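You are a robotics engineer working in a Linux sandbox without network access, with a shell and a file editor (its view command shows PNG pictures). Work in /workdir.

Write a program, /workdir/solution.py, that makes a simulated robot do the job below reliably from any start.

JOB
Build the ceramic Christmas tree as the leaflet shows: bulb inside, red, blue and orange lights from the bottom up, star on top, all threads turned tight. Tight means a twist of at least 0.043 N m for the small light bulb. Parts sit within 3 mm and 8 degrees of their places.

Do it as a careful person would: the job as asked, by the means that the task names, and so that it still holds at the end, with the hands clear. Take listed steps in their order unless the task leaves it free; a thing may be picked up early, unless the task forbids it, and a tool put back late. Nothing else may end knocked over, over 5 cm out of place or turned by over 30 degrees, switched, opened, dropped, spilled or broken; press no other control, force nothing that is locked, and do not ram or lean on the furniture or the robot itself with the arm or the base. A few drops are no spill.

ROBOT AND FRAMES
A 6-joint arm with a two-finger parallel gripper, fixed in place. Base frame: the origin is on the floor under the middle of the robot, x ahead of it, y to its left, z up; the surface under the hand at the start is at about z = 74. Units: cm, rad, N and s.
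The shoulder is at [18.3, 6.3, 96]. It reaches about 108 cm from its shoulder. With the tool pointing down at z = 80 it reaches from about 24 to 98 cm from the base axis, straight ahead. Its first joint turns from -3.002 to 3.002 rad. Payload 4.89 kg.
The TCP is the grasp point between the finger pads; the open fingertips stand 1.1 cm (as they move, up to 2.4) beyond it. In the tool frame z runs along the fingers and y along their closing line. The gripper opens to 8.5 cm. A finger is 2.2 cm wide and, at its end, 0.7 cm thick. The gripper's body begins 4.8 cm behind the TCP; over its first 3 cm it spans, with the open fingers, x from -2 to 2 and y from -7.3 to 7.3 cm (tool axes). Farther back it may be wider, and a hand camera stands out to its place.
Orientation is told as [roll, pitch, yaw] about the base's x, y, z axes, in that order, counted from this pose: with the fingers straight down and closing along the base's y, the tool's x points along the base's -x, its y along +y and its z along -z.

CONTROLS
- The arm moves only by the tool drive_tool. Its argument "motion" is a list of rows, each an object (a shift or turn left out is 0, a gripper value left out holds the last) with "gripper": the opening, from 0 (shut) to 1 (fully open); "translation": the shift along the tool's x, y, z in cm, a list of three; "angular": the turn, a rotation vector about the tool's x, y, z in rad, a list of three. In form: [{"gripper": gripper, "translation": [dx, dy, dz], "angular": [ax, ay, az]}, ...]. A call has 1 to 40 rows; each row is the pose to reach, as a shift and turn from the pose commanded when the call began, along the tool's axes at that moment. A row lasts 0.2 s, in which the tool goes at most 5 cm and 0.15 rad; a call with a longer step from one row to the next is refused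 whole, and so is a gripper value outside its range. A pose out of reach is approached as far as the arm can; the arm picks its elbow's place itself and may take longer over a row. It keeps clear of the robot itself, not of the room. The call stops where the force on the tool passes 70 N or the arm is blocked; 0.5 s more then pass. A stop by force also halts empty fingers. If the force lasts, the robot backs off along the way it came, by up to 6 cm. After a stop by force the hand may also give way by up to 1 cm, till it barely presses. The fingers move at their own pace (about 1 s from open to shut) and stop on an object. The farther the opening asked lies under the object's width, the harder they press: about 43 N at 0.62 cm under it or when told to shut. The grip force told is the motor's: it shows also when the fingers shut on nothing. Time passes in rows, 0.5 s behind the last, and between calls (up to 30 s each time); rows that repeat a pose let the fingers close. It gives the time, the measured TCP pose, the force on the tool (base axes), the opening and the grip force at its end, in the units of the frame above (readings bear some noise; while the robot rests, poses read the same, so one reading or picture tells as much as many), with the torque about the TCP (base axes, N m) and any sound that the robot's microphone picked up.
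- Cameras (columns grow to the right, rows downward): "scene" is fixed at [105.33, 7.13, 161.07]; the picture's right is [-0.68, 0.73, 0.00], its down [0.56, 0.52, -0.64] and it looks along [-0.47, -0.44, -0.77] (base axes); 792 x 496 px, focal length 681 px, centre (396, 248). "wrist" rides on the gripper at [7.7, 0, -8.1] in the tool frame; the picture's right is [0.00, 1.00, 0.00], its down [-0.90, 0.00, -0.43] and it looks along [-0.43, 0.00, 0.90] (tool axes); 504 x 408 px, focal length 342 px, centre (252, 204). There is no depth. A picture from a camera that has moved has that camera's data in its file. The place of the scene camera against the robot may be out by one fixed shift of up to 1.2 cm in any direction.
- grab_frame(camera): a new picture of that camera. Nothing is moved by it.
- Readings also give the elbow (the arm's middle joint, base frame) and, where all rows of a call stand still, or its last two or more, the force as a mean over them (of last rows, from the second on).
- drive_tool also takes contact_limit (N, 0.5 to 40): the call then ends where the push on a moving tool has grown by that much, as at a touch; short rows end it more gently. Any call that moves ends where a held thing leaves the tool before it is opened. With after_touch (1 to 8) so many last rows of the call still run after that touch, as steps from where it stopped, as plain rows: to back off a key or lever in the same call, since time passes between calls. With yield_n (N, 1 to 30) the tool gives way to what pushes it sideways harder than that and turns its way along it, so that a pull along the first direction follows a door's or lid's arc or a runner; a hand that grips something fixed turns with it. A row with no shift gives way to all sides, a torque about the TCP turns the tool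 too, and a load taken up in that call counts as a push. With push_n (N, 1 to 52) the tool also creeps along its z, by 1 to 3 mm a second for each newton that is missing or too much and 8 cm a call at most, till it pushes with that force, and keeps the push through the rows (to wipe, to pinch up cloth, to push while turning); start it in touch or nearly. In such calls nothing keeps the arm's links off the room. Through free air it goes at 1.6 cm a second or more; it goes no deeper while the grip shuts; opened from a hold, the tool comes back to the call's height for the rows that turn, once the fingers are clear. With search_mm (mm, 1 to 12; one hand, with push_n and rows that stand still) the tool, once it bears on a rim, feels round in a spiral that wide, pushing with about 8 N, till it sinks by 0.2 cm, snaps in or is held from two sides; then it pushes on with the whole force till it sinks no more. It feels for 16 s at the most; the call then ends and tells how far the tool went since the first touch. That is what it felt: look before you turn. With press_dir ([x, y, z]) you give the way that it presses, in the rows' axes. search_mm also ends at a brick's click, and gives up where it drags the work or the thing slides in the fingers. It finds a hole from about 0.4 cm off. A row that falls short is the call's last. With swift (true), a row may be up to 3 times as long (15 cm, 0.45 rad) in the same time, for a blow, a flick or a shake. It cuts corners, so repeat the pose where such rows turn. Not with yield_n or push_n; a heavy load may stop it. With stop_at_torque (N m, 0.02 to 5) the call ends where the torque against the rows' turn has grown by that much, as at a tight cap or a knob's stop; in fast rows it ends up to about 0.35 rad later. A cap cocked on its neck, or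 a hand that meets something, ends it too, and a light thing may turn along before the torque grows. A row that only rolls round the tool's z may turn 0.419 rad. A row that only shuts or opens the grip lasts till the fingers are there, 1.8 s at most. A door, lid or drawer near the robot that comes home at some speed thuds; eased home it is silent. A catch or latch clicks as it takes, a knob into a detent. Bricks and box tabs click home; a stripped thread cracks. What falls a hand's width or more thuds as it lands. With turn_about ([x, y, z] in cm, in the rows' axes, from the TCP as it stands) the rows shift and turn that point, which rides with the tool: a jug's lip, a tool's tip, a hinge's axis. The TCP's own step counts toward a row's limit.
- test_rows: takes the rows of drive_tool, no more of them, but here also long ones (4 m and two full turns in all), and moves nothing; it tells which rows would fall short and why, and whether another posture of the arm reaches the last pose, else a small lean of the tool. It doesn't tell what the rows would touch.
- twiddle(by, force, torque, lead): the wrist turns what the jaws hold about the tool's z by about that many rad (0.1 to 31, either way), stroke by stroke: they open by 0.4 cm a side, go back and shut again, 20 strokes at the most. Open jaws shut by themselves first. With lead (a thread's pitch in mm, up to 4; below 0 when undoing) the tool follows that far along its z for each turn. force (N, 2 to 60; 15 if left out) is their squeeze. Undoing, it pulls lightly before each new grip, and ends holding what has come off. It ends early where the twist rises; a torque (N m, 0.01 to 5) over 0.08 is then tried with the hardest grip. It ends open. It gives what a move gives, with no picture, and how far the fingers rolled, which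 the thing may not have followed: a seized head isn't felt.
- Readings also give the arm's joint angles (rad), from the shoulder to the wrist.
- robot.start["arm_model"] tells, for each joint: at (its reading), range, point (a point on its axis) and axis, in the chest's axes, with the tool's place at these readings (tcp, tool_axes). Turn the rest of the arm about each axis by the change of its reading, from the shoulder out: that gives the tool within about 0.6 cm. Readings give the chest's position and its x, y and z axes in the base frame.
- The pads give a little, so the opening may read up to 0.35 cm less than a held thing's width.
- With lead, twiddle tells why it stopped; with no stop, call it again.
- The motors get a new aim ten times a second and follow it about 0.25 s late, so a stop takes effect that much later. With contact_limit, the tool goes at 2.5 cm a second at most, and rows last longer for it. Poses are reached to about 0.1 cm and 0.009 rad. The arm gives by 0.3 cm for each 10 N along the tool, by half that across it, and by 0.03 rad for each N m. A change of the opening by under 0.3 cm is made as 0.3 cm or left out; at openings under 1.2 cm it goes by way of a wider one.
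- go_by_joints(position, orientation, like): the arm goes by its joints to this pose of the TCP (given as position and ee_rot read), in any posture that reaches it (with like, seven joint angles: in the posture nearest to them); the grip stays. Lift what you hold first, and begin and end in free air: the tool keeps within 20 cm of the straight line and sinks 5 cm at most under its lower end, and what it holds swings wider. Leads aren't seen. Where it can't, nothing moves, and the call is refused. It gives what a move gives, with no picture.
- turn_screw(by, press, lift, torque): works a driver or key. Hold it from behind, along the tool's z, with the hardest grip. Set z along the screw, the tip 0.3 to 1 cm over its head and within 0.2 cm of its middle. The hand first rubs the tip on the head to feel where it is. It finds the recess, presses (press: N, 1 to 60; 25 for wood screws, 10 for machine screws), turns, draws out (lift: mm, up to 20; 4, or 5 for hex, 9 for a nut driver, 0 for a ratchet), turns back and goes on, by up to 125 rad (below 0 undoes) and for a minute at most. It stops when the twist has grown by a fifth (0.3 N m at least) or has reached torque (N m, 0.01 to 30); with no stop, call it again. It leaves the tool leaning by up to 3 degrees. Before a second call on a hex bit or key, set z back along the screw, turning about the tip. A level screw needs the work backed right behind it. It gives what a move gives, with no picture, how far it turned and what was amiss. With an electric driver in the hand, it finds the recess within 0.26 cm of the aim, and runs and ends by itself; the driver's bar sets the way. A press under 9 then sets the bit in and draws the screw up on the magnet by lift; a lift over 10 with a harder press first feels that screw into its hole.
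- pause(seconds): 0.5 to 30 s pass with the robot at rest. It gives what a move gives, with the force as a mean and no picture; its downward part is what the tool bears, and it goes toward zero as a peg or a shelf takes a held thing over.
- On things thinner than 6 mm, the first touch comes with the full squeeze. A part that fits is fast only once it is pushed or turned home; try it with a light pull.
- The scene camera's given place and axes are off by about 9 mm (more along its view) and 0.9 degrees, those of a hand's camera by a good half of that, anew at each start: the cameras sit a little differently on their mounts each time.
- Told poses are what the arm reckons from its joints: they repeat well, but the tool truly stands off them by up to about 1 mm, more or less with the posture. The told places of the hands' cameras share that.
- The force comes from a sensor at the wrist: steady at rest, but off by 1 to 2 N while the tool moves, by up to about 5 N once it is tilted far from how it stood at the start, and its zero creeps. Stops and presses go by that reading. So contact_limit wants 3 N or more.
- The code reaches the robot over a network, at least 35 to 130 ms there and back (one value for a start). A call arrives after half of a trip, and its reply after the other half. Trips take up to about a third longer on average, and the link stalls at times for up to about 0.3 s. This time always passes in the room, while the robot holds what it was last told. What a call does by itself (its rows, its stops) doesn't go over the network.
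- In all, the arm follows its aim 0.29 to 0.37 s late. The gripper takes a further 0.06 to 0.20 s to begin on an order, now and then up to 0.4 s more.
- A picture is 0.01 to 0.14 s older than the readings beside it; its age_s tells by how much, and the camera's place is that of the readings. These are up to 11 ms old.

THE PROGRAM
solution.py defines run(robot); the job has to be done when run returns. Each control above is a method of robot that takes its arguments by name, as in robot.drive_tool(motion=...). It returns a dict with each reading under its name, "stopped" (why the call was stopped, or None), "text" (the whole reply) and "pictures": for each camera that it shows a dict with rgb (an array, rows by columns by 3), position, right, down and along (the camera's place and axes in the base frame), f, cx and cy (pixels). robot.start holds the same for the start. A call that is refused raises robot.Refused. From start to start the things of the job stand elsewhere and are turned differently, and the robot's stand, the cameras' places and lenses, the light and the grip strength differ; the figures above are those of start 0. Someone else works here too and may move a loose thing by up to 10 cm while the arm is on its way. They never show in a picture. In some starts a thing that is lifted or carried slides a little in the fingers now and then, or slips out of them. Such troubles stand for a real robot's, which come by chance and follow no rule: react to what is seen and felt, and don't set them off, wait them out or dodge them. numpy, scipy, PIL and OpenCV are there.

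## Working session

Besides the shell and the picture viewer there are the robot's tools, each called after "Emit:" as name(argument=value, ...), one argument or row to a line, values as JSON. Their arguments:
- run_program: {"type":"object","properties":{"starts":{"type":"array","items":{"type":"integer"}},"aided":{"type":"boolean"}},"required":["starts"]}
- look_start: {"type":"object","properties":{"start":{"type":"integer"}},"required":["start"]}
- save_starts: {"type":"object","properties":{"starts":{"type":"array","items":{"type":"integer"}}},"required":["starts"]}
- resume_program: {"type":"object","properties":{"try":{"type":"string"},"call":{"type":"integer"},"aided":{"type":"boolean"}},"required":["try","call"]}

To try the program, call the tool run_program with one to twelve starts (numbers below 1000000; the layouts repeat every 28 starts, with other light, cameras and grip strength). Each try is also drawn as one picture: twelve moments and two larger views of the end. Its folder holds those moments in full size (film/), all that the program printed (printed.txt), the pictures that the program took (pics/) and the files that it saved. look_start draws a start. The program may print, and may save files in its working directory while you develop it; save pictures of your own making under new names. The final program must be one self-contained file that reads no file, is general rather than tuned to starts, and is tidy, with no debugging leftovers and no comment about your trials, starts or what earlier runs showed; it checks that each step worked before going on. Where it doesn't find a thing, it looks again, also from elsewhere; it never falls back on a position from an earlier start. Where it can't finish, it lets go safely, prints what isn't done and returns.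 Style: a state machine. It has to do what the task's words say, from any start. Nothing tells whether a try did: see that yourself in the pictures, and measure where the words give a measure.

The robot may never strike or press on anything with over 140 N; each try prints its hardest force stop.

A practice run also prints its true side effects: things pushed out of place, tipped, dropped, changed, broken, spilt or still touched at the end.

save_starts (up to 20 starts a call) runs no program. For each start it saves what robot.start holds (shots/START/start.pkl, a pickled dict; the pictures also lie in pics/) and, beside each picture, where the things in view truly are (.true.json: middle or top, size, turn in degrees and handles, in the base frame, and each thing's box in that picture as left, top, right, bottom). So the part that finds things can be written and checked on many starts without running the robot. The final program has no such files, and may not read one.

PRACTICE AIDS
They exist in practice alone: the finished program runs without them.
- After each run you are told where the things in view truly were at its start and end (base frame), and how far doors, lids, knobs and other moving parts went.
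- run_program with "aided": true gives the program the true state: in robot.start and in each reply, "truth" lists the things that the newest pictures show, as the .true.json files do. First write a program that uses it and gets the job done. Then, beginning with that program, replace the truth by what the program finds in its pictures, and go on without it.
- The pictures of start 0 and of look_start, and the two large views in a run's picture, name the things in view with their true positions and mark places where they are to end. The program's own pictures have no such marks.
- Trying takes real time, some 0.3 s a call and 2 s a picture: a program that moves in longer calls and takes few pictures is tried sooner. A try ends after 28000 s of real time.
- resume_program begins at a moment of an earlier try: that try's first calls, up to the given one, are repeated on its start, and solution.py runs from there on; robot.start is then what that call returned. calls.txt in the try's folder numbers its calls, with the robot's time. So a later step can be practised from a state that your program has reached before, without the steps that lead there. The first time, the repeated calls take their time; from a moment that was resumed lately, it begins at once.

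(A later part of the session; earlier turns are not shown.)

```bash
cd /workdir; cat src/d_arm.py src/e_find.py
```

```text
# ---------------------------------------------------------------------------------------------
# The room that the arm takes
# ---------------------------------------------------------------------------------------------

ARM_BASE = np.array([6.0, 0.0, 96.0])
UPPER_ARM, FOREARM = 42.5, 39.2
WRIST_SIDE, WRIST_BACK, HAND_LENGTH = 13.4, 10.0, 24.22
FULL_OPENING = 8.5
WRIST_CAMERA = Pose([7.7, 0.0, -8.1], np.array([[0.0, -0.902, -0.431], [1.0, 0.0, 0.0],
                                                [0.0, -0.431, 0.902]]))


def fingertip(opening):
    """How far the fingers stand out beyond the TCP."""
    return np.sqrt(5.7 ** 2 - (opening / 2 - 0.6) ** 2) - 3.3


def finger_pieces(opening):
    """Corner points of the convex pieces of both fingers, in the tool frame."""
    inner, tip = opening / 2, fingertip(opening)
    pad = [(inner, tip), (inner + 0.75, tip), (inner + 1.35, tip - 0.7), (inner, tip - 4.0),
           (inner + 1.35, tip - 4.0)]
    links = [(inner + 0.3, tip - 3.7), (inner + 3.5, tip - 4.0), (7.0, -6.0), (0.5, -6.0)]
    return [np.array([[x, side * y, z] for x in (-half, half) for y, z in piece])
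            for side in (-1, 1) for piece, half in ((pad, 1.1), (links, 1.95))]


@functools.lru_cache(maxsize=64)
def hand_balls(opening):
    """Spheres (x, y, z, radius) that cover the hand, in the tool frame."""
    inner, tip = opening / 2, fingertip(opening)
    knuckle, elbow = (inner + 2.6, tip - 4.9), (5.5 + 0.1 * opening, -6.2)
    finger = [((inner + 0.35, tip - 0.33), (inner + 0.35, tip - 3.4), 0.42, (-0.77, 0.0, 0.77)),
              ((inner + 0.85, tip - 1.2), (inner + 0.85, tip - 3.8), 0.6, (-0.58, 0.58)),
              ((inner + 1.2, tip - 4.6), knuckle, 1.15, (-1.1, 1.1)),
              (knuckle, elbow, 1.25, (-1.0, 1.0)),
              ((1.3, -6.0), (inner + 1.2, tip - 4.6), 1.15, (-1.1, 1.1)),
              ((1.2, -6.9), (4.8, -7.6), 2.4, (0.0,))]
    balls = [(x, side * y, z, radius) for start, end, radius, columns in finger
             for y, z in line(start, end, 1.3 * radius) for x in columns for side in (-1, 1)]
    balls += [(0.0, 0.0, z, 4.4) for z in (-11.2, -13.5)]
    balls += [(x, 0.0, z, 2.1) for x in (7.5, 9.0) for z in (-8.7, -10.2)] + [(5.2, 0, -12, 2.0)]
    balls += [(-4.2, y, z, 1.7) for y in (-0.9, 0.9) for z in (-8.9, -11.0)]
    return np.array(balls)


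class Posture:
    """How the arm stands for each of a list of tool poses."""

    LINK_RADIUS = 5.4

    def __init__(self, poses):
        self.p = np.array([pose.p for pose in poses])
        self.R = np.array([pose.R for pose in poses])
        axis = self.R[:, :, 2]
        wrist = self.p - HAND_LENGTH * axis
        distance = np.maximum(apart(wrist, ARM_BASE), WRIST_SIDE + 1.0)
        self.pan = bearing((wrist - ARM_BASE).T) - np.arcsin(WRIST_SIDE / distance)
        ahead = np.c_[np.cos(self.pan), np.sin(self.pan), np.zeros(len(poses))]
        left = np.cross(UP, ahead)
        back = unit(np.cross(left, axis))
        self.roll = np.arctan2(-np.sum(back * self.R[:, :, 1], 1), np.sum(back * self.R[:, :, 0], 1))
        corner = wrist + WRIST_BACK * back
        end = corner - WRIST_SIDE * left
        span = norm(end - ARM_BASE)
        rise = np.arctan2(end[:, 2] - ARM_BASE[2], np.sum((end - ARM_BASE) * ahead, 1)) + np.arccos(
            np.clip((UPPER_ARM ** 2 + span ** 2 - FOREARM ** 2) / (2 * UPPER_ARM * span), -1, 1))
        elbow = ARM_BASE + UPPER_ARM * (np.cos(rise)[:, None] * ahead + np.sin(rise)[:, None] * UP)
        self.links = np.stack([end + (elbow - end) * share for share in (0.15, 0.3, 0.45, 0.6)]
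                              + [corner - left * step for step in (0.0, 4.5, 9.0, 14.0)]
                              + [wrist + back * step for step in (5.0, 11.5)]
                              + [wrist + axis * step for step in (-1.5, 3.0, 7.0)], 1)
        # What is left, roughly in cm, before a joint limit or a singular posture is met.
        self.spare = np.min([UPPER_ARM + FOREARM - 0.6 - span, span - 22.0, distance - 24.0,
                             30.0 * (0.88 - np.abs(np.sum(axis * left, 1))),
                             15.0 * (2.95 - np.abs(self.roll))], 0)


class Obstacles:
    """Points on things, a level below which nothing may go, and a fence that keeps off walls."""

    FAR = 3.0

    def __init__(self, points, floor, fence):
        self.points, self.floor, self.fence = cKDTree(points), floor, fence

    def ball_gaps(self, centres, radii, raised=0.0):
        """The least gap for each row of spheres, up to FAR."""
        radii = np.broadcast_to(radii, centres.shape[1])
        gaps = np.minimum(centres[..., 2] - self.floor - raised,
                          -(centres[..., :2] @ self.fence[:, :2].T + self.fence[:, 2]).max(-1))
        for group in (radii < 1.5, radii >= 1.5):
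            if group.any():
                gaps[:, group] = np.minimum(gaps[:, group], self.points.query(
                    centres[:, group], distance_upper_bound=radii[group].max() + self.FAR)[0])
        return np.minimum((gaps - radii).min(1), self.FAR)

    def gaps(self, poses, opening, load=None, raised=0.0):
        """The room left round arm, hand and load at each pose; -inf where it is out of reach."""
        posture, balls = Posture(poses), hand_balls(round(opening, 1))
        if load is not None:
            balls = np.vstack([balls, np.c_[load.pose @ load.kind.balls[:, :3],
                                            load.kind.balls[:, 3]]])
        gaps, able = np.full(len(poses), -np.inf), posture.spare > 0
        if able.any():
            centres = posture.p[able, None] + balls[:, :3] @ posture.R[able].transpose(0, 2, 1)
            gaps[able] = np.minimum(self.ball_gaps(centres, balls[:, 3], raised),
                                    self.ball_gaps(posture.links[able], Posture.LINK_RADIUS, raised))
        return gaps

    def in_sight(self, eyes, targets, skip=1.5):
        """Whether each line of sight is free, up to `skip` before its target."""
        eyes, targets = np.broadcast_arrays(np.atleast_2d(eyes), np.atleast_2d(targets))
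        steps = np.arange(skip, 30.0, 0.7)[:, None]
        spots = targets[:, None] + unit(eyes - targets)[:, None] * steps
        blocked = np.isfinite(self.points.query(spots, distance_upper_bound=0.55)[0])
        return ~(blocked & (steps[:, 0] < norm(eyes - targets)[:, None])).any(1)


# ---------------------------------------------------------------------------------------------
# Paths. A station is (x, y, z, heading, lean, side lean), the heading unwound as the wrist is.
# ---------------------------------------------------------------------------------------------

def station(pose):
    posture = Posture([pose])
    heading, pitch, side = Rotation.from_matrix(pose.R @ FINGERS_DOWN).as_euler("ZYX")
    unwound = posture.pan[0] - posture.roll[0]
    return np.r_[pose.p, unwound + wrap(heading - unwound), -pitch, side]


def poses_at(stations):
    turns = Rotation.from_euler("ZYX", stations[:, 3:] * [1.0, -1.0, 1.0]).as_matrix()
    return [Pose(place, turn @ FINGERS_DOWN) for place, turn in zip(stations[:, :3], turns)]


def effort(a, b):
    """About how far the parts of the hand move between stations."""
    return norm((a - b) * [1.0, 1.0, 1.0, 9.0, 20.0, 20.0])


def detour_stations(start, goal, table, keep_lean):
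    """Stations over both ends and round the middle of a way."""
    stations = []
    for end in (start, goal):
        inward = np.r_[unit((ARM_BASE - end[:3]) * [1.0, 1.0, 0.0]), 0.0, 0.0, 0.0]
        back = np.r_[-poses_at(end[None])[0].axis, 0.0, 0.0, 0.0]
        stations += [end + back * step for step in (4.0, 10.0)]
        stations += [end + np.eye(6)[2] * rise + inward * rise * slope
                     for rise in (2.5, 5.0, 9.0, 14.0, 20.0, 28.0) for slope in (0.0, 0.5)]
    spread = np.random.default_rng(0)
    for _ in range(110):
        middle = start + (goal - start) * spread.uniform()
        middle[:2] += spread.normal(0.0, 11.0, 2)
        middle[2] = max(middle[2], table + spread.uniform(8.0, 36.0))
        if not keep_lean:
            middle[3] = start[3] + (goal[3] - start[3]) * spread.uniform()
            middle[4:] *= spread.integers(2)
        stations.append(middle)
    return np.array(stations)


def find_path(start, goal, obstacles, opening, load=None):
    """Stations that lead from one pose to another with room to spare, or None."""
    ends = np.array([station(start), station(goal)])
    keep_lean = load is not None and load.kind in (TREE, FOOT)

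    def gaps(stations):
        return obstacles.gaps(poses_at(stations), opening, load, raised)

    def roomy(stations, margin):
        """Near a tight end less room is asked for."""
        away = effort(stations[:, None], ends)
        needed = np.minimum(at_ends + 0.5 * away, 0.85 * np.maximum(at_ends, 0) + 0.1 * away) - 0.1
        return (gaps(stations) >= np.minimum(needed.min(1), margin)) | (away[:, 0] < 1.5)

    bare = Obstacles(ARM_BASE[None], obstacles.floor, obstacles.fence)
    raised = np.clip(bare.gaps([start, goal], opening, load).min() - 0.5, 0.0, 2.5)
    at_ends = gaps(ends)
    if not np.isfinite(at_ends[1]):
        return None
    at_ends[0] = at_ends[0] if np.isfinite(at_ends[0]) else 0.5
    detours = detour_stations(*ends, obstacles.floor, keep_lean)
    for margin in (2.0, 0.7):
        nodes = np.vstack([ends, detours[roomy(detours, margin)]])
        costs, passed = effort(nodes[:, None], nodes) + 6.0, set()
        for _ in range(300):
            lengths, towards = dijkstra(costs, indices=1, return_predecessors=True)
            if not np.isfinite(lengths[0]):
                break
            way = [0]
            while way[-1] != 1:
                way.append(towards[way[-1]])
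            for a, b in zip(way, way[1:]):
                count = int(effort(nodes[a], nodes[b]) / 1.2) + 2
                if (a, b) not in passed and not roomy(np.linspace(nodes[a], nodes[b], count),
                                                      margin).all():
                    costs[a, b] = costs[b, a] = np.inf
                    break
                passed.add((a, b))
            else:
                return nodes[way]
    return None


# ---------------------------------------------------------------------------------------------
# The arm
# ---------------------------------------------------------------------------------------------

class Arm:
    """Moves the hand, takes pictures and keeps the newest readings."""

    def __init__(self, robot):
        self.robot = robot
        self.camera, self.scene_camera = Camera(), Camera()
        self.load = None        # the Thing in the fingers, its pose in the tool frame
        self.aim = None         # the tool axes last commanded
        self.note(robot.start)

    def note(self, reply):
        turn = Rotation.from_euler("xyz", reply["ee_rot"]).as_matrix()
        self.pose = Pose(reply["position"], turn @ FINGERS_DOWN)
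        self.opening = float(np.clip(reply["opening"], 0.0, FULL_OPENING))
        self.force = np.array(reply.get("mean force", reply["contact_force"]), float)
        if self.aim is None or norm(rotation_vector(self.aim.T @ self.pose.R)) > 0.012:
            self.aim = self.pose.R
        return reply

    def follow(self, stations, pace, touch=None):
        """Go straight from station to station, `pace` cm a row. True if ended by a touch."""
        poses = []
        for a, b in zip(stations, stations[1:]):
            count = int(max(norm((b - a)[:3]) / pace,
                            np.abs(b - a)[3:].sum() / min(0.135, 0.05 * pace))) + 1
            poses += poses_at(np.linspace(a, b, count + 1)[1:])
            poses += poses[-1:]
        poses += poses[-1:]
        origin = Pose(self.pose.p, self.aim)
        options = {} if touch is None else {"contact_limit": touch}
        while poses:
            rows = []
            while poses and len(rows) < 40 and (not rows or norm(np.array(rows[-1]["angular"])) < 2.8):
                last = poses.pop(0)
                step = origin.inverse() @ last
                rows.append({"translation": step.p.tolist(),
                             "angular": rotation_vector(step.R).tolist()})
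            origin, self.aim = last, last.R
            stop = self.note(self.robot.drive_tool(motion=rows, **options))["stopped"]
            if stop and touch is not None and "as was asked" in stop:
                return True
            if stop:
                raise Setback("the arm stopped: " + stop)
        return False

    def move(self, goal, pace=1.5, touch=None):
        return self.follow([station(Pose(self.pose.p, self.aim)), station(goal)], pace, touch)

    def shift(self, offset, pace=1.5, touch=None):
        return self.move(Pose(self.pose.p + offset, self.aim), pace, touch=touch)

    def travel(self, goal, obstacles, opening=None):
        """Go to a pose by a way that keeps clear of everything."""
        if opening is not None and opening < self.opening - 0.3:
            self.grip(opening)
        path = find_path(self.pose, goal, obstacles, self.opening, self.load)
        if path is None:
            raise Setback("no free way for the arm")
        heavy = self.load is not None and self.load.kind in (TREE, FOOT)
        self.follow(path, 1.8 if heavy else 4.4 if self.load is None else 3.5)
        if opening is not None and opening > self.opening + 0.3:
            self.grip(opening)

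    def grip(self, opening):
        self.note(self.robot.drive_tool(motion=[{"gripper": opening / FULL_OPENING}] * 2))

    def picture(self):
        data = self.robot.grab_frame(camera="wrist")["pictures"]["wrist"]
        return Picture(data, self.camera, [self.pose @ piece for piece in finger_pieces(self.opening)])

    def scene_picture(self):
        return Picture(self.robot.grab_frame(camera="scene")["pictures"]["scene"], self.scene_camera)


# ---------------------------------------------------------------------------------------------
# Finding the large things
# ---------------------------------------------------------------------------------------------

def frame_points(length, width, z, count):
    """Points round a rectangle, clear of its corners."""
    shares = np.linspace(-0.38, 0.38, count)
    return np.array([[side * length / 2, share * width, z] for side in (-1, 1) for share in shares]
                    + [[share * length, side * width / 2, z] for side in (-1, 1) for share in shares])


# What is to be seen on and round each thing: (points, colour, weight), the weights adding to one.
SIGNS = {
    TREE: [(ring(7.0, 1.0, 8), "green", 0.35), (ring(4.0, 9.0, 8), "green", 0.25),
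           (ring(1.5, 15.0, 4), "green", 0.15), (ring(0.5, 19.0, 4), "green", 0.25),
           (ring(3.5, 20.0, 8), "green", -0.25), (ring(11.5, 1.0, 8), "green", -0.3)],
    FOOT: [(ring(4.8, 3.0, 10), "white", 0.35), (ring(6.5, 1.0, 10), "white", 0.2),
           (ring(0.4, 5.0, 4), "dark", 0.2), (ring(9.0, 1.0, 12), "table", 0.25)],
    BOARD: [(frame_points(16.3, 12.7, 2.0, 4), "wood", 0.45), (ring(3.5, 2.0, 6), "wood", 0.2),
            (frame_points(20.5, 17.0, 2.0, 4), "table", 0.35)],
    BLOCK: [(frame_points(4.6, 4.6, 2.0, 3), "wood", 0.6),
            (frame_points(8.0, 8.0, 2.0, 3), "table", 0.4)],
    LEAFLET: [(np.array([on_leaflet(*place) for place in LEAFLET_TREES]), "green", 0.7),
              (np.array([on_leaflet(*place) for place in LEAFLET_BLANKS]), "paper", 0.3)],
}


class Chart:
    """A plan of the table on which pictures vote for the colour at each place and height."""

    CELL = 0.5

    def __init__(self, pictures, table, corners):
        self.pictures, self.table, self.votes = pictures, table, {}
        low, high = corners.min(0) - 8.0, corners.max(0) + 8.0
        self.cells = np.stack(np.meshgrid(*map(np.arange, low, high, [self.CELL] * 2)), -1)

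    def share(self, colour, height):
        """The share of the pictures in which each cell has the colour at this height."""
        key = colour, round(height * 2) / 2
        if key not in self.votes:
            points = np.dstack([self.cells, np.full(self.cells.shape[:2], self.table + key[1])])
            hits, shown = np.zeros((2, *self.cells.shape[:2]), np.float32)
            for picture in self.pictures:
                pixels = picture.project(points)
                seen = picture.open_at(pixels) & (picture.depth(points) > 3.0)
                shown += seen
                hits += seen & picture.lookup(picture.mask(colour), pixels)
            self.votes[key] = (hits + 0.1) / (shown + 0.4)
        return self.votes[key]

    def outline(self):
        """Corners of the table top, as far as it has been seen; None if it is not in view."""
        top = cv2.morphologyEx((self.share("table", 0.0) > 0.45).astype(np.uint8), cv2.MORPH_OPEN,
                               np.ones((9, 9), np.uint8))
        count, labels, stats, _ = cv2.connectedComponentsWithStats(top)
        if count < 2:
            return None
        cells = self.cells[labels == 1 + np.argmax(stats[1:, 4])].astype(np.float32)
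        return cv2.approxPolyDP(cv2.convexHull(cells), 1.0, True)[:, 0].astype(float)

    def search(self, kind, yaws, avoid=()):
        """The pose at which the signs of a thing fit best, and their score (0 to 1)."""
        free = np.ones(self.cells.shape[:2], bool)
        for place, radius in avoid:
            free &= apart(self.cells, place) > radius
        best = -1.0, None
        for yaw in yaws:
            score = np.zeros(free.shape, np.float32)
            for points, colour, weight in SIGNS[kind]:
                for x, y, z in upright((0.0, 0.0, 0.0), yaw) @ points:
                    shift = np.float32([[1, 0, -x / self.CELL], [0, 1, -y / self.CELL]])
                    score += weight / len(points) * cv2.warpAffine(self.share(colour, z), shift,
                                                                   free.shape[::-1])
            score = cv2.GaussianBlur(score, (0, 0), 1.0) * free
            cell = np.unravel_index(np.argmax(score), score.shape)
            if score[cell] > best[0]:
                best = score[cell], upright((*self.cells[cell], self.table), yaw)
        return best[::-1]


def dot_sightings(pictures, pattern, place, diameter):
    """The dark dots in each picture that are about as large as a hole near this place."""
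    sightings = []
    for picture in pictures:
        pixels, sizes = picture.dots()
        sizes = sizes * picture.depth(place) / picture.focal
        fitting = (sizes > 0.5 * diameter) & (sizes < 1.9 * diameter)
        sightings.append((picture, pixels[fitting], np.arange(len(pattern))))
    return sightings


def calibrate(camera, board, pictures):
    """Fit the camera's mount and the board's pose together to the holes of the board."""
    def unpack(values):
        camera.mount = Pose(values[:3], rotation(values[3:6]))
        return upright(board.p + values[6:9], board.yaw + values[9])

    def errors(values):
        holes = unpack(values) @ BOARD_HOLES
        return np.concatenate([(picture.project(holes[indices]) - pixels).ravel()
                               for picture, indices, pixels in pairs] + [0.3 * values[:6] / slack])

    slack = np.array([0.5, 0.5, 0.5, 0.01, 0.01, 0.01])
    sightings = dot_sightings(pictures, BOARD_HOLES, board.p, 2 * BOARD_HOLE_RADIUS)
    state = np.r_[camera.mount.p, rotation_vector(camera.mount.R), np.zeros(4)]
    for tolerance in (2.0, 0.8, 0.3):
        pairs = pair_up(unpack(state) @ BOARD_HOLES, sightings, tolerance)
        state = least_squares(errors, state, loss="soft_l1", f_scale=0.5, x_scale="jac").x
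    misses = errors(state)[:-6]
    return unpack(state), len(misses) >= 90 and np.median(np.abs(misses)) < 0.4


ON_TABLE = np.array([1.0, 1.0, 0.02, 1e-3, 1e-3, 0.1])      # slack of a thing that stands flat


def measure_flat(thing, pictures, slack=ON_TABLE, reach=7.0):
    """Fit the outline of a thing that stands on the table; returns the pose and its fit."""
    corners = thing.pose @ np.vstack([piece for piece, _ in thing.kind.outline])
    pictures = [picture for picture in pictures
                if picture.depth(corners).min() > 5.0 and picture.shows(corners).any()]
    return fit_shape(thing.kind.outline, thing.pose, pictures, slack, reach)


def measure_board(pose, pictures):
    """The board's pose from its holes, and how many sightings of them there were."""
    sightings = dot_sightings(pictures, BOARD_HOLES, pose.p, 2 * BOARD_HOLE_RADIUS)
    pose, pairs = fit_pattern(BOARD_HOLES, pose, sightings, ON_TABLE, (1.5, 0.5, 0.3))
    return pose, sum(len(indices) for _, indices, _ in pairs)


def tree_sightings(pictures, place):
    """The pattern of the tree's sockets and lights, and where the pictures show such things."""
    sockets = np.array([socket for _, socket in SOCKETS])
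    sightings = dot_sightings(pictures, sockets, place + 8.0 * UP, 2 * SOCKET_RADIUS)
    for colour, kind in LIGHTS.items():
        indices = [len(sockets) + k for k, socket in enumerate(SOCKETS) if socket[0] == colour]
        sightings += [(picture, picture.patches(colour)[0], indices) for picture in pictures]
    return np.vstack([sockets, sockets + (kind.spot - kind.stem) * UP]), sightings


def measure_tree(rough, heights, pictures, within=4.5):
    """The upright tree's pose near a place, and how many sockets were seen to agree with it."""
    pattern, sightings = tree_sightings(pictures, rough)
    offsets = np.arange(-within, within + 0.1, 0.5)
    guesses = [upright((rough[0] + x, rough[1] + y, z), yaw) for x in offsets for y in offsets
               for z in heights for yaw in np.arange(0.0, np.pi / 2, 0.07)]
    guess = guesses[np.argmax(match_pattern(pattern, guesses, sightings, 0.7))]
    pose, pairs = fit_pattern(pattern, guess, sightings, np.array([1, 1, 0.3, 0.015, 0.015, 0.2]))
    return pose, sum(len(indices) for _, indices, _ in pairs)


def colour_share(colour, points, pictures):
    return np.mean([picture.lookup(picture.mask(colour), picture.project(points))
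                    for picture in pictures])


def shows_colour(part, pictures):
    """Whether most of the pictures have the part's colour at its middle."""
    colour = "brass" if part.kind is STAR else part.kind.colour     # edge on, the star is pale
    return colour_share(colour, part.spot + ring(0.2, 0.0, 6), pictures) > 0.4


def socket_is_empty(foot, pictures):
    """Whether the pictures look into the dark mouth of the foot's socket."""
    return colour_share("dark", foot @ ring(0.55, SOCKET_HEIGHT + 0.3, 12), pictures) > 0.4


def find_hole(picture, hole):
    """Where the picture shows the mouth of a hole."""
    mouth = hole.mouth
    if hole.colour and colour_share(hole.colour, mouth + ring(0.9, -0.3, 12), [picture]) < 0.6:
        raise Setback("the hole is not where it was")
    if hole.radius is None:
        return mouth
    pixels = dot_sightings([picture], [mouth], mouth, 2 * hole.radius)[0][1]
    places = [place for place in picture.on_plane(pixels, mouth[2]) if apart(place, mouth) < 0.7]
    return min(places, key=lambda place: apart(place, mouth), default=mouth)


def measure_held(kind, known, hand, picture):
    """The pose of a small part in the fingers; along the line of sight it is taken as known."""
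    pivot = known @ (kind.grip_at * UP)
    sight, sideways = unit(pivot - picture.pose.p), hand.R[:, 1]
    frame = Pose(pivot, np.c_[unit(np.cross(sideways, sight)), sideways, sight])
    pose, share = fit_shape(kind.outline, known, [picture], (0.1, 0.05) + (1e-4,) * 4, 6.0, frame)
    log('held', kind.name, (pose.p - known.p) @ frame.R, 'share %.2f' % share)
    return pose
```

```bash
cd /workdir; cat src/a_geometry.py src/b_parts.py; cat dev/lib.py dev/rec.py dev/s.sh
```

```text
"""Builds the ceramic Christmas tree: bulb, tree, red, blue and orange lights, star.

The hand camera is calibrated on the holes of the peg board. Every part is found by colour,
then measured by fitting its known shape to the edges in the pictures. Grasps and paths are
checked against a model of the arm and of all that stands on the table. `Builder` is the state
machine. Units are cm, rad and N, in the base frame unless said otherwise.
"""

import functools
import itertools

import cv2
import numpy as np
from scipy.optimize import least_squares
from scipy.sparse.csgraph import dijkstra
from scipy.spatial import ConvexHull, cKDTree
from scipy.spatial.transform import Rotation


class Setback(Exception):
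    """A step did not work out; the table has to be looked over before going on."""


# ---------------------------------------------------------------------------------------------
# Geometry
# ---------------------------------------------------------------------------------------------

UP = np.array([0.0, 0.0, 1.0])
FINGERS_DOWN = np.diag([-1.0, 1.0, -1.0])


def norm(vectors):
    return np.linalg.norm(vectors, axis=-1)


def unit(vectors):
    vectors = np.asarray(vectors, float)
    return vectors / np.maximum(norm(vectors), 1e-9)[..., None]


def wrap(angle, period=2 * np.pi):
    return (angle + period / 2) % period - period / 2


def bearing(vector):
    return np.arctan2(vector[1], vector[0])


def level(angle):
    """The horizontal unit vector with this bearing."""
    return np.array([np.cos(angle), np.sin(angle), 0.0])


def apart(a, b):
    """Horizontal distance."""
    return norm(np.asarray(a)[..., :2] - np.asarray(b)[..., :2])


def angle_between(a, b):
    return np.arccos(np.clip(np.sum(unit(a) * unit(b), -1), -1.0, 1.0))


def rotation(vector):
    return Rotation.from_rotvec(vector).as_matrix()


def rotation_vector(matrix):
    return Rotation.from_matrix(matrix).as_rotvec()


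def swing(start, end):
    """The smallest rotation that takes one direction to another."""
    return rotation(unit(np.cross(start, end)) * angle_between(start, end))


def hand_axes(heading, lean=0.0):
    """Tool axes with the camera behind the heading; a positive lean points the fingers ahead."""
    return rotation(heading * UP) @ rotation([0.0, -lean, 0.0]) @ FINGERS_DOWN


class Pose:
    """A position `p` with axes `R`; `@` composes poses or maps points."""

    def __init__(self, p=(0.0, 0.0, 0.0), R=None):
        self.p = np.array(p, float)
        self.R = np.eye(3) if R is None else np.array(R, float)

    def __matmul__(self, other):
        if isinstance(other, Pose):
            return Pose(self @ other.p, self.R @ other.R)
        return np.asarray(other, float) @ self.R.T + self.p

    def inverse(self):
        return Pose(-self.p @ self.R, self.R.T)

    def shifted(self, shift):
        return Pose(self.p + shift, self.R)

    def turned(self, matrix, pivot):
        return Pose(pivot + matrix @ (self.p - pivot), matrix @ self.R)

    @property
    def axis(self):
        return self.R[:, 2]

    @property
    def tilt(self):
        return angle_between(self.axis, UP)

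    @property
    def yaw(self):
        return bearing(self.R[:, 0])


def upright(position, yaw=0.0):
    return Pose(position, rotation(yaw * UP))


def line(start, end, spacing):
    start, end = np.asarray(start, float), np.asarray(end, float)
    return np.linspace(start, end, int(np.ceil(norm(end - start) / spacing)) + 1)


def ring(radius, z, count=28):
    angles = np.arange(count) * 2 * np.pi / count
    return np.c_[radius * np.cos(angles), radius * np.sin(angles), np.full(count, z)]


def rings(profile):
    """Corner points of the solid of revolution with this (radius, z) profile."""
    return np.vstack([ring(radius, z) for radius, z in profile])


def shell(profile, spacing):
    """Points spread over the surface of a solid of revolution."""
    steps = np.vstack([line(a, b, spacing) for a, b in zip(profile, profile[1:])])
    return np.vstack([ring(r, z, int(2 * np.pi * r / spacing) + 1) for r, z in steps])


def slab(length, width, height, spacing=0.5):
    """Points spread over the top and the sides of a box that stands on the origin."""
    grid = np.array([[x, y, z] for x in line([-length / 2], [length / 2], spacing)[:, 0]
                     for y in line([-width / 2], [width / 2], spacing)[:, 0]
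                     for z in line([0.0], [height], spacing)[:, 0]])
    return grid[(np.abs(grid) > np.array([length / 2, width / 2, height]) - 1e-6).any(1)]


# ---------------------------------------------------------------------------------------------
# The parts. Each has its origin at its lower end and its z axis upward, as it is when built in.
# ---------------------------------------------------------------------------------------------

class Kind:
    """What a part looks like, what room it takes and how it is held."""

    def __init__(self, name, surface, outline=(), colour=None, spot=0.0, area=(0.0, 0.0),
                 grip_at=0.0, room=2.0, width=0.0, squeeze=0.0, balls=(), stem=0.0, weight=0.0):
        self.name = name
        self.surface = surface      # points on its surface
        self.outline = outline      # convex pieces as (corner points, colour)
        self.colour = colour        # the colour by which it is found
        self.spot = spot            # height of the middle of that colour
        self.area = area            # least and most of that colour that a camera sees, cm^2
        self.grip_at = grip_at      # height at which the pads take it
        self.room = room            # how far below that the pads may reach
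        self.width = width          # opening when held
        self.squeeze = squeeze      # opening asked for to hold it
        self.balls = np.array(balls, float).reshape(-1, 4)  # spheres that cover it when carried
        self.stem = stem            # length of the end that goes into a hole
        self.weight = weight


class Thing:
    """A part at a place."""

    def __init__(self, kind, pose):
        self.kind = kind
        self.pose = pose

    @property
    def spot(self):
        return self.pose @ (self.kind.spot * UP)

    @property
    def grip_point(self):
        return self.pose @ (self.kind.grip_at * UP)

    @property
    def surface(self):
        return self.pose @ self.kind.surface

    @property
    def lies(self):
        return self.pose.tilt > 0.9


def light_kind(colour):
    stem = [(0.2, 0.0), (0.24, 0.1), (0.24, 1.2)]
    head = [(0.52, 1.15), (0.6, 1.6), (0.63, 2.1), (0.58, 2.6), (0.42, 3.15), (0.22, 3.58),
            (0.04, 3.8)]
    return Kind(colour + " light", shell(stem + head, 0.35),
                [(rings(head), colour), (rings(stem), colour)], colour, spot=2.15,
                area=(0.5, 4.6), grip_at=2.15, room=0.75, width=1.28, squeeze=0.75, stem=1.15,
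                balls=[(0, 0, 0.3, 0.3), (0, 0, 0.8, 0.3), (0, 0, 1.8, 0.7), (0, 0, 3.0, 0.7)])


def bulb_kind():
    thread = [(0.25, 0.0), (0.55, 0.3), (0.6, 0.6), (0.6, 1.6)]
    glass = [(0.62, 1.6), (1.0, 2.2), (1.19, 3.0), (1.19, 3.6), (1.0, 4.4), (0.62, 4.95),
             (0.1, 5.2)]
    return Kind("bulb", shell(thread + glass, 0.4),
                [(rings(glass), "white"), (rings(thread), "brass")], "white", spot=3.3,
                area=(2.5, 10.0), grip_at=3.15, width=2.2, squeeze=1.85, stem=0.9,
                balls=[(0, 0, 0.6, 0.65), (0, 0, 1.4, 0.7), (0, 0, 2.8, 1.2), (0, 0, 4.0, 1.2)])


def star_kind():
    """The star lies in its own x-z plane."""
    middle = 4.2 * UP
    stalk = [(0.5, 1.2), (0.6, 1.5), (0.6, 2.6), (0.35, 3.3)]
    pin = [(0.22, 0.0), (0.27, 0.1), (0.27, 1.25)]
    hub = [middle + [0.0, 0.55, 0.0], middle - [0.0, 0.55, 0.0]]

    def corner(step, radius):
        return middle + radius * np.array([np.sin(step * np.pi / 5), 0, np.cos(step * np.pi / 5)])

    rays = [np.array([corner(k - 1, 1.05), corner(k, 2.5), corner(k + 1, 1.05)] + hub)
            for k in range(0, 10, 2)]
    edges = [line(ray[1], other, 0.4) for ray in rays for other in ray]
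    return Kind("star", np.vstack(edges + [shell(pin + stalk, 0.4)]),
                [(piece, "yellow") for piece in rays + [rings(stalk), rings(pin)]], "yellow",
                spot=3.7, area=(1.5, 12.0), grip_at=4.2, width=1.16, squeeze=0.6, stem=1.25,
                balls=[(0, 0, 0.35, 0.35), (0, 0, 1.8, 0.7), (0, 0, 4.2, 2.5)])


SEAT_HEIGHT = 3.55      # the foot's shoulder, which the tree stands on
SOCKET_HEIGHT = 5.7     # rim of the bulb's socket
THREAD_LENGTH = 1.6     # how deep the bulb sits when it is screwed home
FOOT_RADIUS = 7.2


def foot_kind():
    body = [(7.1, 0.0), (FOOT_RADIUS, 0.9), (6.0, SEAT_HEIGHT)]
    top = [(3.35, SEAT_HEIGHT), (3.1, 4.7), (2.8, 4.7), (2.8, 3.6)]
    socket = [(1.2, 3.6), (1.2, SOCKET_HEIGHT)]
    return Kind("foot", shell(body + top + socket + [(0.7, SOCKET_HEIGHT)], 0.5),
                [(rings(body), "white"), (rings(socket), "dark")],
                grip_at=5.1, room=0.7, width=2.4, weight=8.5,
                balls=[(*point, 1.4) for radius in (2.0, 4.0, 6.0) for point in ring(radius, 1.4, 18)])


TREE_HEIGHT = 19.9
TREE_RADIUS = 9.4
TIERS = {"red": (8.27, 3.6, 0.0), "blue": (6.28, 8.64, np.pi / 8),
         "orange": (4.38, 13.24, np.pi / 4)}   # radius, height and bearing of the first socket
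SOCKETS = [(colour, radius * level(angle + k * np.pi / 2) + z * UP)
           for colour, (radius, z, angle) in TIERS.items() for k in range(4)]
SOCKET_RADIUS = 0.42


def tree_kind():
    """Four cones of eight branches each, every other one turned by half a branch."""
    surface = [shell([(1.3, 16.4), (1.3, TREE_HEIGHT), (0.6, TREE_HEIGHT)], 0.45)]
    for tier, (radius, low, high) in enumerate([(TREE_RADIUS, 0.0, 5.2), (7.35, 4.8, 10.0),
                                                (5.4, 9.5, 14.4), (3.2, 14.0, 16.8)]):
        for z in line([low], [high], 0.4)[:, 0]:
            corners = ring(radius - max(z - low - 0.9, 0.0) / 1.08, z, 16)
            corners[1 - tier % 2::2, :2] *= 0.79
            surface += [line(a, b, 0.45)[1:] for a, b in zip(corners, np.roll(corners, 1, 0))]
    surface += [place + shell([(0.8, -2.5), (0.75, 0.05)], 0.5) for _, place in SOCKETS]
    neck = rings([(1.28, 17.3), (1.28, 19.7), (1.1, TREE_HEIGHT)])
    crown = rings([(2.7, 15.2), (1.35, 17.5)])
    balls = [(*point, 2.2) for point in ring(7.4, 2.0, 16)]
    balls += [(0, 0, 6.5, 6.5), (0, 0, 11.0, 5.5), (0, 0, 2.0, 2.0)]
    return Kind("tree", np.vstack(surface), [(neck, "green"), (crown, "green")],
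                grip_at=18.9, width=2.64, balls=balls, stem=1.15, weight=5.8)


WOOD_HEIGHT = 2.0
BOARD_HOLES = np.array([[x, y, WOOD_HEIGHT] for x in (-6.75, -2.25, 2.25, 6.75)
                        for y in (-5.0, 0.0, 5.0)])
BOARD_HOLE_RADIUS = 0.35
LEAFLET_SLOPE = np.array([0.0, np.cos(1.08), np.sin(1.08)])
LEAFLET_TREES = [(13.1, 4.1), (0.0, 4.0), (-13.2, 12.6), (0.0, 12.6), (13.2, 11.5), (13.2, 21.0)]
LEAFLET_BLANKS = [(x, up) for x in (-18.5, -6.6, 6.6, 19.0) for up in (4.0, 12.6)]


def on_leaflet(across, up):
    return np.array([across, 0.0, 0.0]) + up * LEAFLET_SLOPE


LEAFLET_FACE = np.vstack([line(on_leaflet(x, 0.0), on_leaflet(x, 30.0), 0.75)
                          for x in np.linspace(-21.0, 21.0, 57)])


def leaflet_kind():
    """Its origin is the middle of the lower edge; it leans back along its own y."""
    stand = [line([x, y, 0.0], [x, y, 1.8 * min(y, 14.0)], 2.0)
             for x in (-21.0, 21.0) for y in np.arange(2.0, 20.0, 2.0)]
    corners = np.array([on_leaflet(x, up) for x in (-21.0, 21.0) for up in (0.0, 29.7)])
    return Kind("leaflet", np.vstack([LEAFLET_FACE] + stand), [(corners, "white")])


LIGHTS = {colour: light_kind(colour) for colour in TIERS}
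BULB, STAR, FOOT, TREE = bulb_kind(), star_kind(), foot_kind(), tree_kind()
SMALL_KINDS = [*LIGHTS.values(), BULB, STAR]
BOARD = Kind("board", slab(17.9, 14.3, WOOD_HEIGHT))
BLOCK = Kind("block", slab(6.0, 6.0, WOOD_HEIGHT), [(slab(6.0, 6.0, WOOD_HEIGHT, 6.0), "wood")])
LEAFLET = leaflet_kind()


"""exec the parts into this namespace"""
import glob,sys,pickle,json,time
for _f in sorted(glob.glob('/workdir/src/[a-z]_*.py')):
    exec(compile(open(_f).read(),_f,'exec'))
np.set_printoptions(precision=2,suppress=True,linewidth=170)
def tile(ims,cols,out,scale=1):
    ims=[cv2.resize(i,None,fx=scale,fy=scale,interpolation=cv2.INTER_AREA if scale<1 else cv2.INTER_CUBIC) for i in ims]
    h=max(i.shape[0] for i in ims); w=max(i.shape[1] for i in ims)
    o=np.zeros((-(-len(ims)//cols)*h,cols*w,3),np.uint8)
    for k,i in enumerate(ims): o[k//cols*h:k//cols*h+i.shape[0],k%cols*w:k%cols*w+i.shape[1]]=i
    cv2.imwrite(out,o[:,:,::-1])
def unslim(rep):
    rep=dict(rep)
    if rep.get('pictures'): rep['pictures']={k:{**v,'rgb':cv2.imdecode(v['rgb'],1)} for k,v in rep['pictures'].items()}
    return rep
def load(run):
    """returns camera, scene pictures, wrist pictures (with .truth .hand .call), truth of start"""
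    log=pickle.load(open(f'/workdir/runs/{run}/log.pkl','rb')); cam,sc=Camera(),Camera(); S,W=[],[]; T={}
    for n,(name,kw,rep) in enumerate(log):
        if 'position' in rep: pose=Pose(rep['position'],Rotation.from_euler('xyz',rep['ee_rot']).as_matrix()@FINGERS_DOWN); op=float(np.clip(rep['opening'],0,8.5))
        for t in rep.get('truth',[]): T[(t['name'],tuple(np.round(t['centre'])))]=t
        if name=='grab_frame':
            rep=unslim(rep)
            if 'scene' in rep['pictures']: S.append(Picture(rep['pictures']['scene'],sc))
            else:
                P=Picture(rep['pictures']['wrist'],cam,[pose@p for p in finger_pieces(op)]); P.hand=pose; P.call=n; P.truth=rep.get('truth'); W.append(P)
    sc.balance(S[:1]); cam.balance(W[:8])
    return cam,S,W,list(T.values())
def draw(P,things,im=None,col=(255,0,255)):
    im=P.rgb.copy() if im is None else im
    for th in things:
        if th.kind.outline:
            for _,px,_,_ in contour(P,th.kind.outline,th.pose):
                for u in px: cv2.circle(im,tuple(np.round(u).astype(int)),0,col,1)
    return im
VERB=[True]
class End(BaseException): pass
class Replay:
    """feeds recorded replies; raises End at call `until`"""
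    class Refused(Exception): pass
    def __init__(s,run,until=10**9):
        s.log=pickle.load(open(f'/workdir/runs/{run}/log.pkl','rb')); s.n=0; s.until=min(until,len(s.log)-1); s.start=unslim(s.log[0][2]); s.warned=False
    def __getattr__(s,name):
        def call(**kw):
            if s.n>=s.until: s.next=(name,kw); raise End
            s.n+=1; nm,k,rep=s.log[s.n]
            if nm!=name: print('DIVERGED',s.n,nm,name); raise End
            if nm=='drive_tool' and not s.warned and (len(k['motion'])!=len(kw['motion']) or np.abs(np.array(k['motion'][-1].get('translation',0))-kw['motion'][-1].get('translation',0)).max()>0.3):
                print('differs at',s.n); s.warned=True
            return unslim(rep)
        return call
    def truth(s,upto=None):
        T={}
        for n,(name,kw,rep) in enumerate(s.log[:upto or s.n+1]):
            for t in rep.get('truth') or []: T[(t['name'],tuple(np.round(np.array(t['centre'])/2)))]=t
        return list(T.values())
def log(*a):
    if VERB[0]: print('   log:',*a)
def replay(run,until=10**9,verb=False):
    r=Replay(run,until); b=Builder(r); VERB[0]=verb
    try: b.run()
    except End: pass
    VERB[0]=True
    return b,r
def surveyed(run):
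    r=Replay(run); b=Builder(r); b.scout.survey(); return b,r
import pickle as _pk, time as _tm, traceback as _tb
class Recorder:
    def __init__(s,robot):
        s.r=robot; s.start=robot.start; s.Refused=robot.Refused; s.log=[('start',{},s.slim(robot.start))]; s.n=0
    def slim(s,rep):
        rep=dict(rep)
        if rep.get('pictures'):
            rep['pictures']={k:{**v,'rgb':cv2.imencode('.png',np.ascontiguousarray(v['rgb']))[1]} for k,v in rep['pictures'].items()}
        return rep
    def __getattr__(s,name):
        def call(**kw):
            rep=getattr(s.r,name)(**kw); s.n+=1; s.log.append((name,kw,s.slim(rep))); return rep
        return call
    def save(s): _pk.dump(s.log,open('log.pkl','wb'))
_LOG=[]
def log(*a): _LOG.append('[%d] '%REC.n+' '.join(str(x) for x in a))
_print=print
def print(*a): log("!!",*a); _print("[%d]"%REC.n," ".join(map(str,a))[:(900 if a[0]=="EXC" else 90)] if a[0]!="EXC" else "EXC "+a[1][-300:])
_run=run
def run(robot):
    global REC
    np.set_printoptions(precision=2,suppress=True,linewidth=170)
    REC=Recorder(robot); t=_tm.process_time()
    try: _run(REC)
    except Exception: print('EXC',_tb.format_exc())
    finally: REC.save(); open('log.txt','w').write('\n'.join(_LOG)+'\n'); _print('cpu %.0f calls %d'%(_tm.process_time()-t,REC.n))
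#!/bin/bash
# s.sh RUNPREFIX : brief of logs
for d in /workdir/runs/$1*; do echo "== $(basename $d) $(grep -c insert\  $d/log.txt) inserts, retries: $(grep 'insert ' $d/log.txt | awk '{split($0,a,"sunk "); split(a[2],b,"/"); if (b[1]<0.7) printf "%s %s %s; ",$1,$3,b[1]}')"; grep -E "!!|site|tree on foot|rolled|SLIP" $d/log.txt | cut -c1-${2:-130}; done
```

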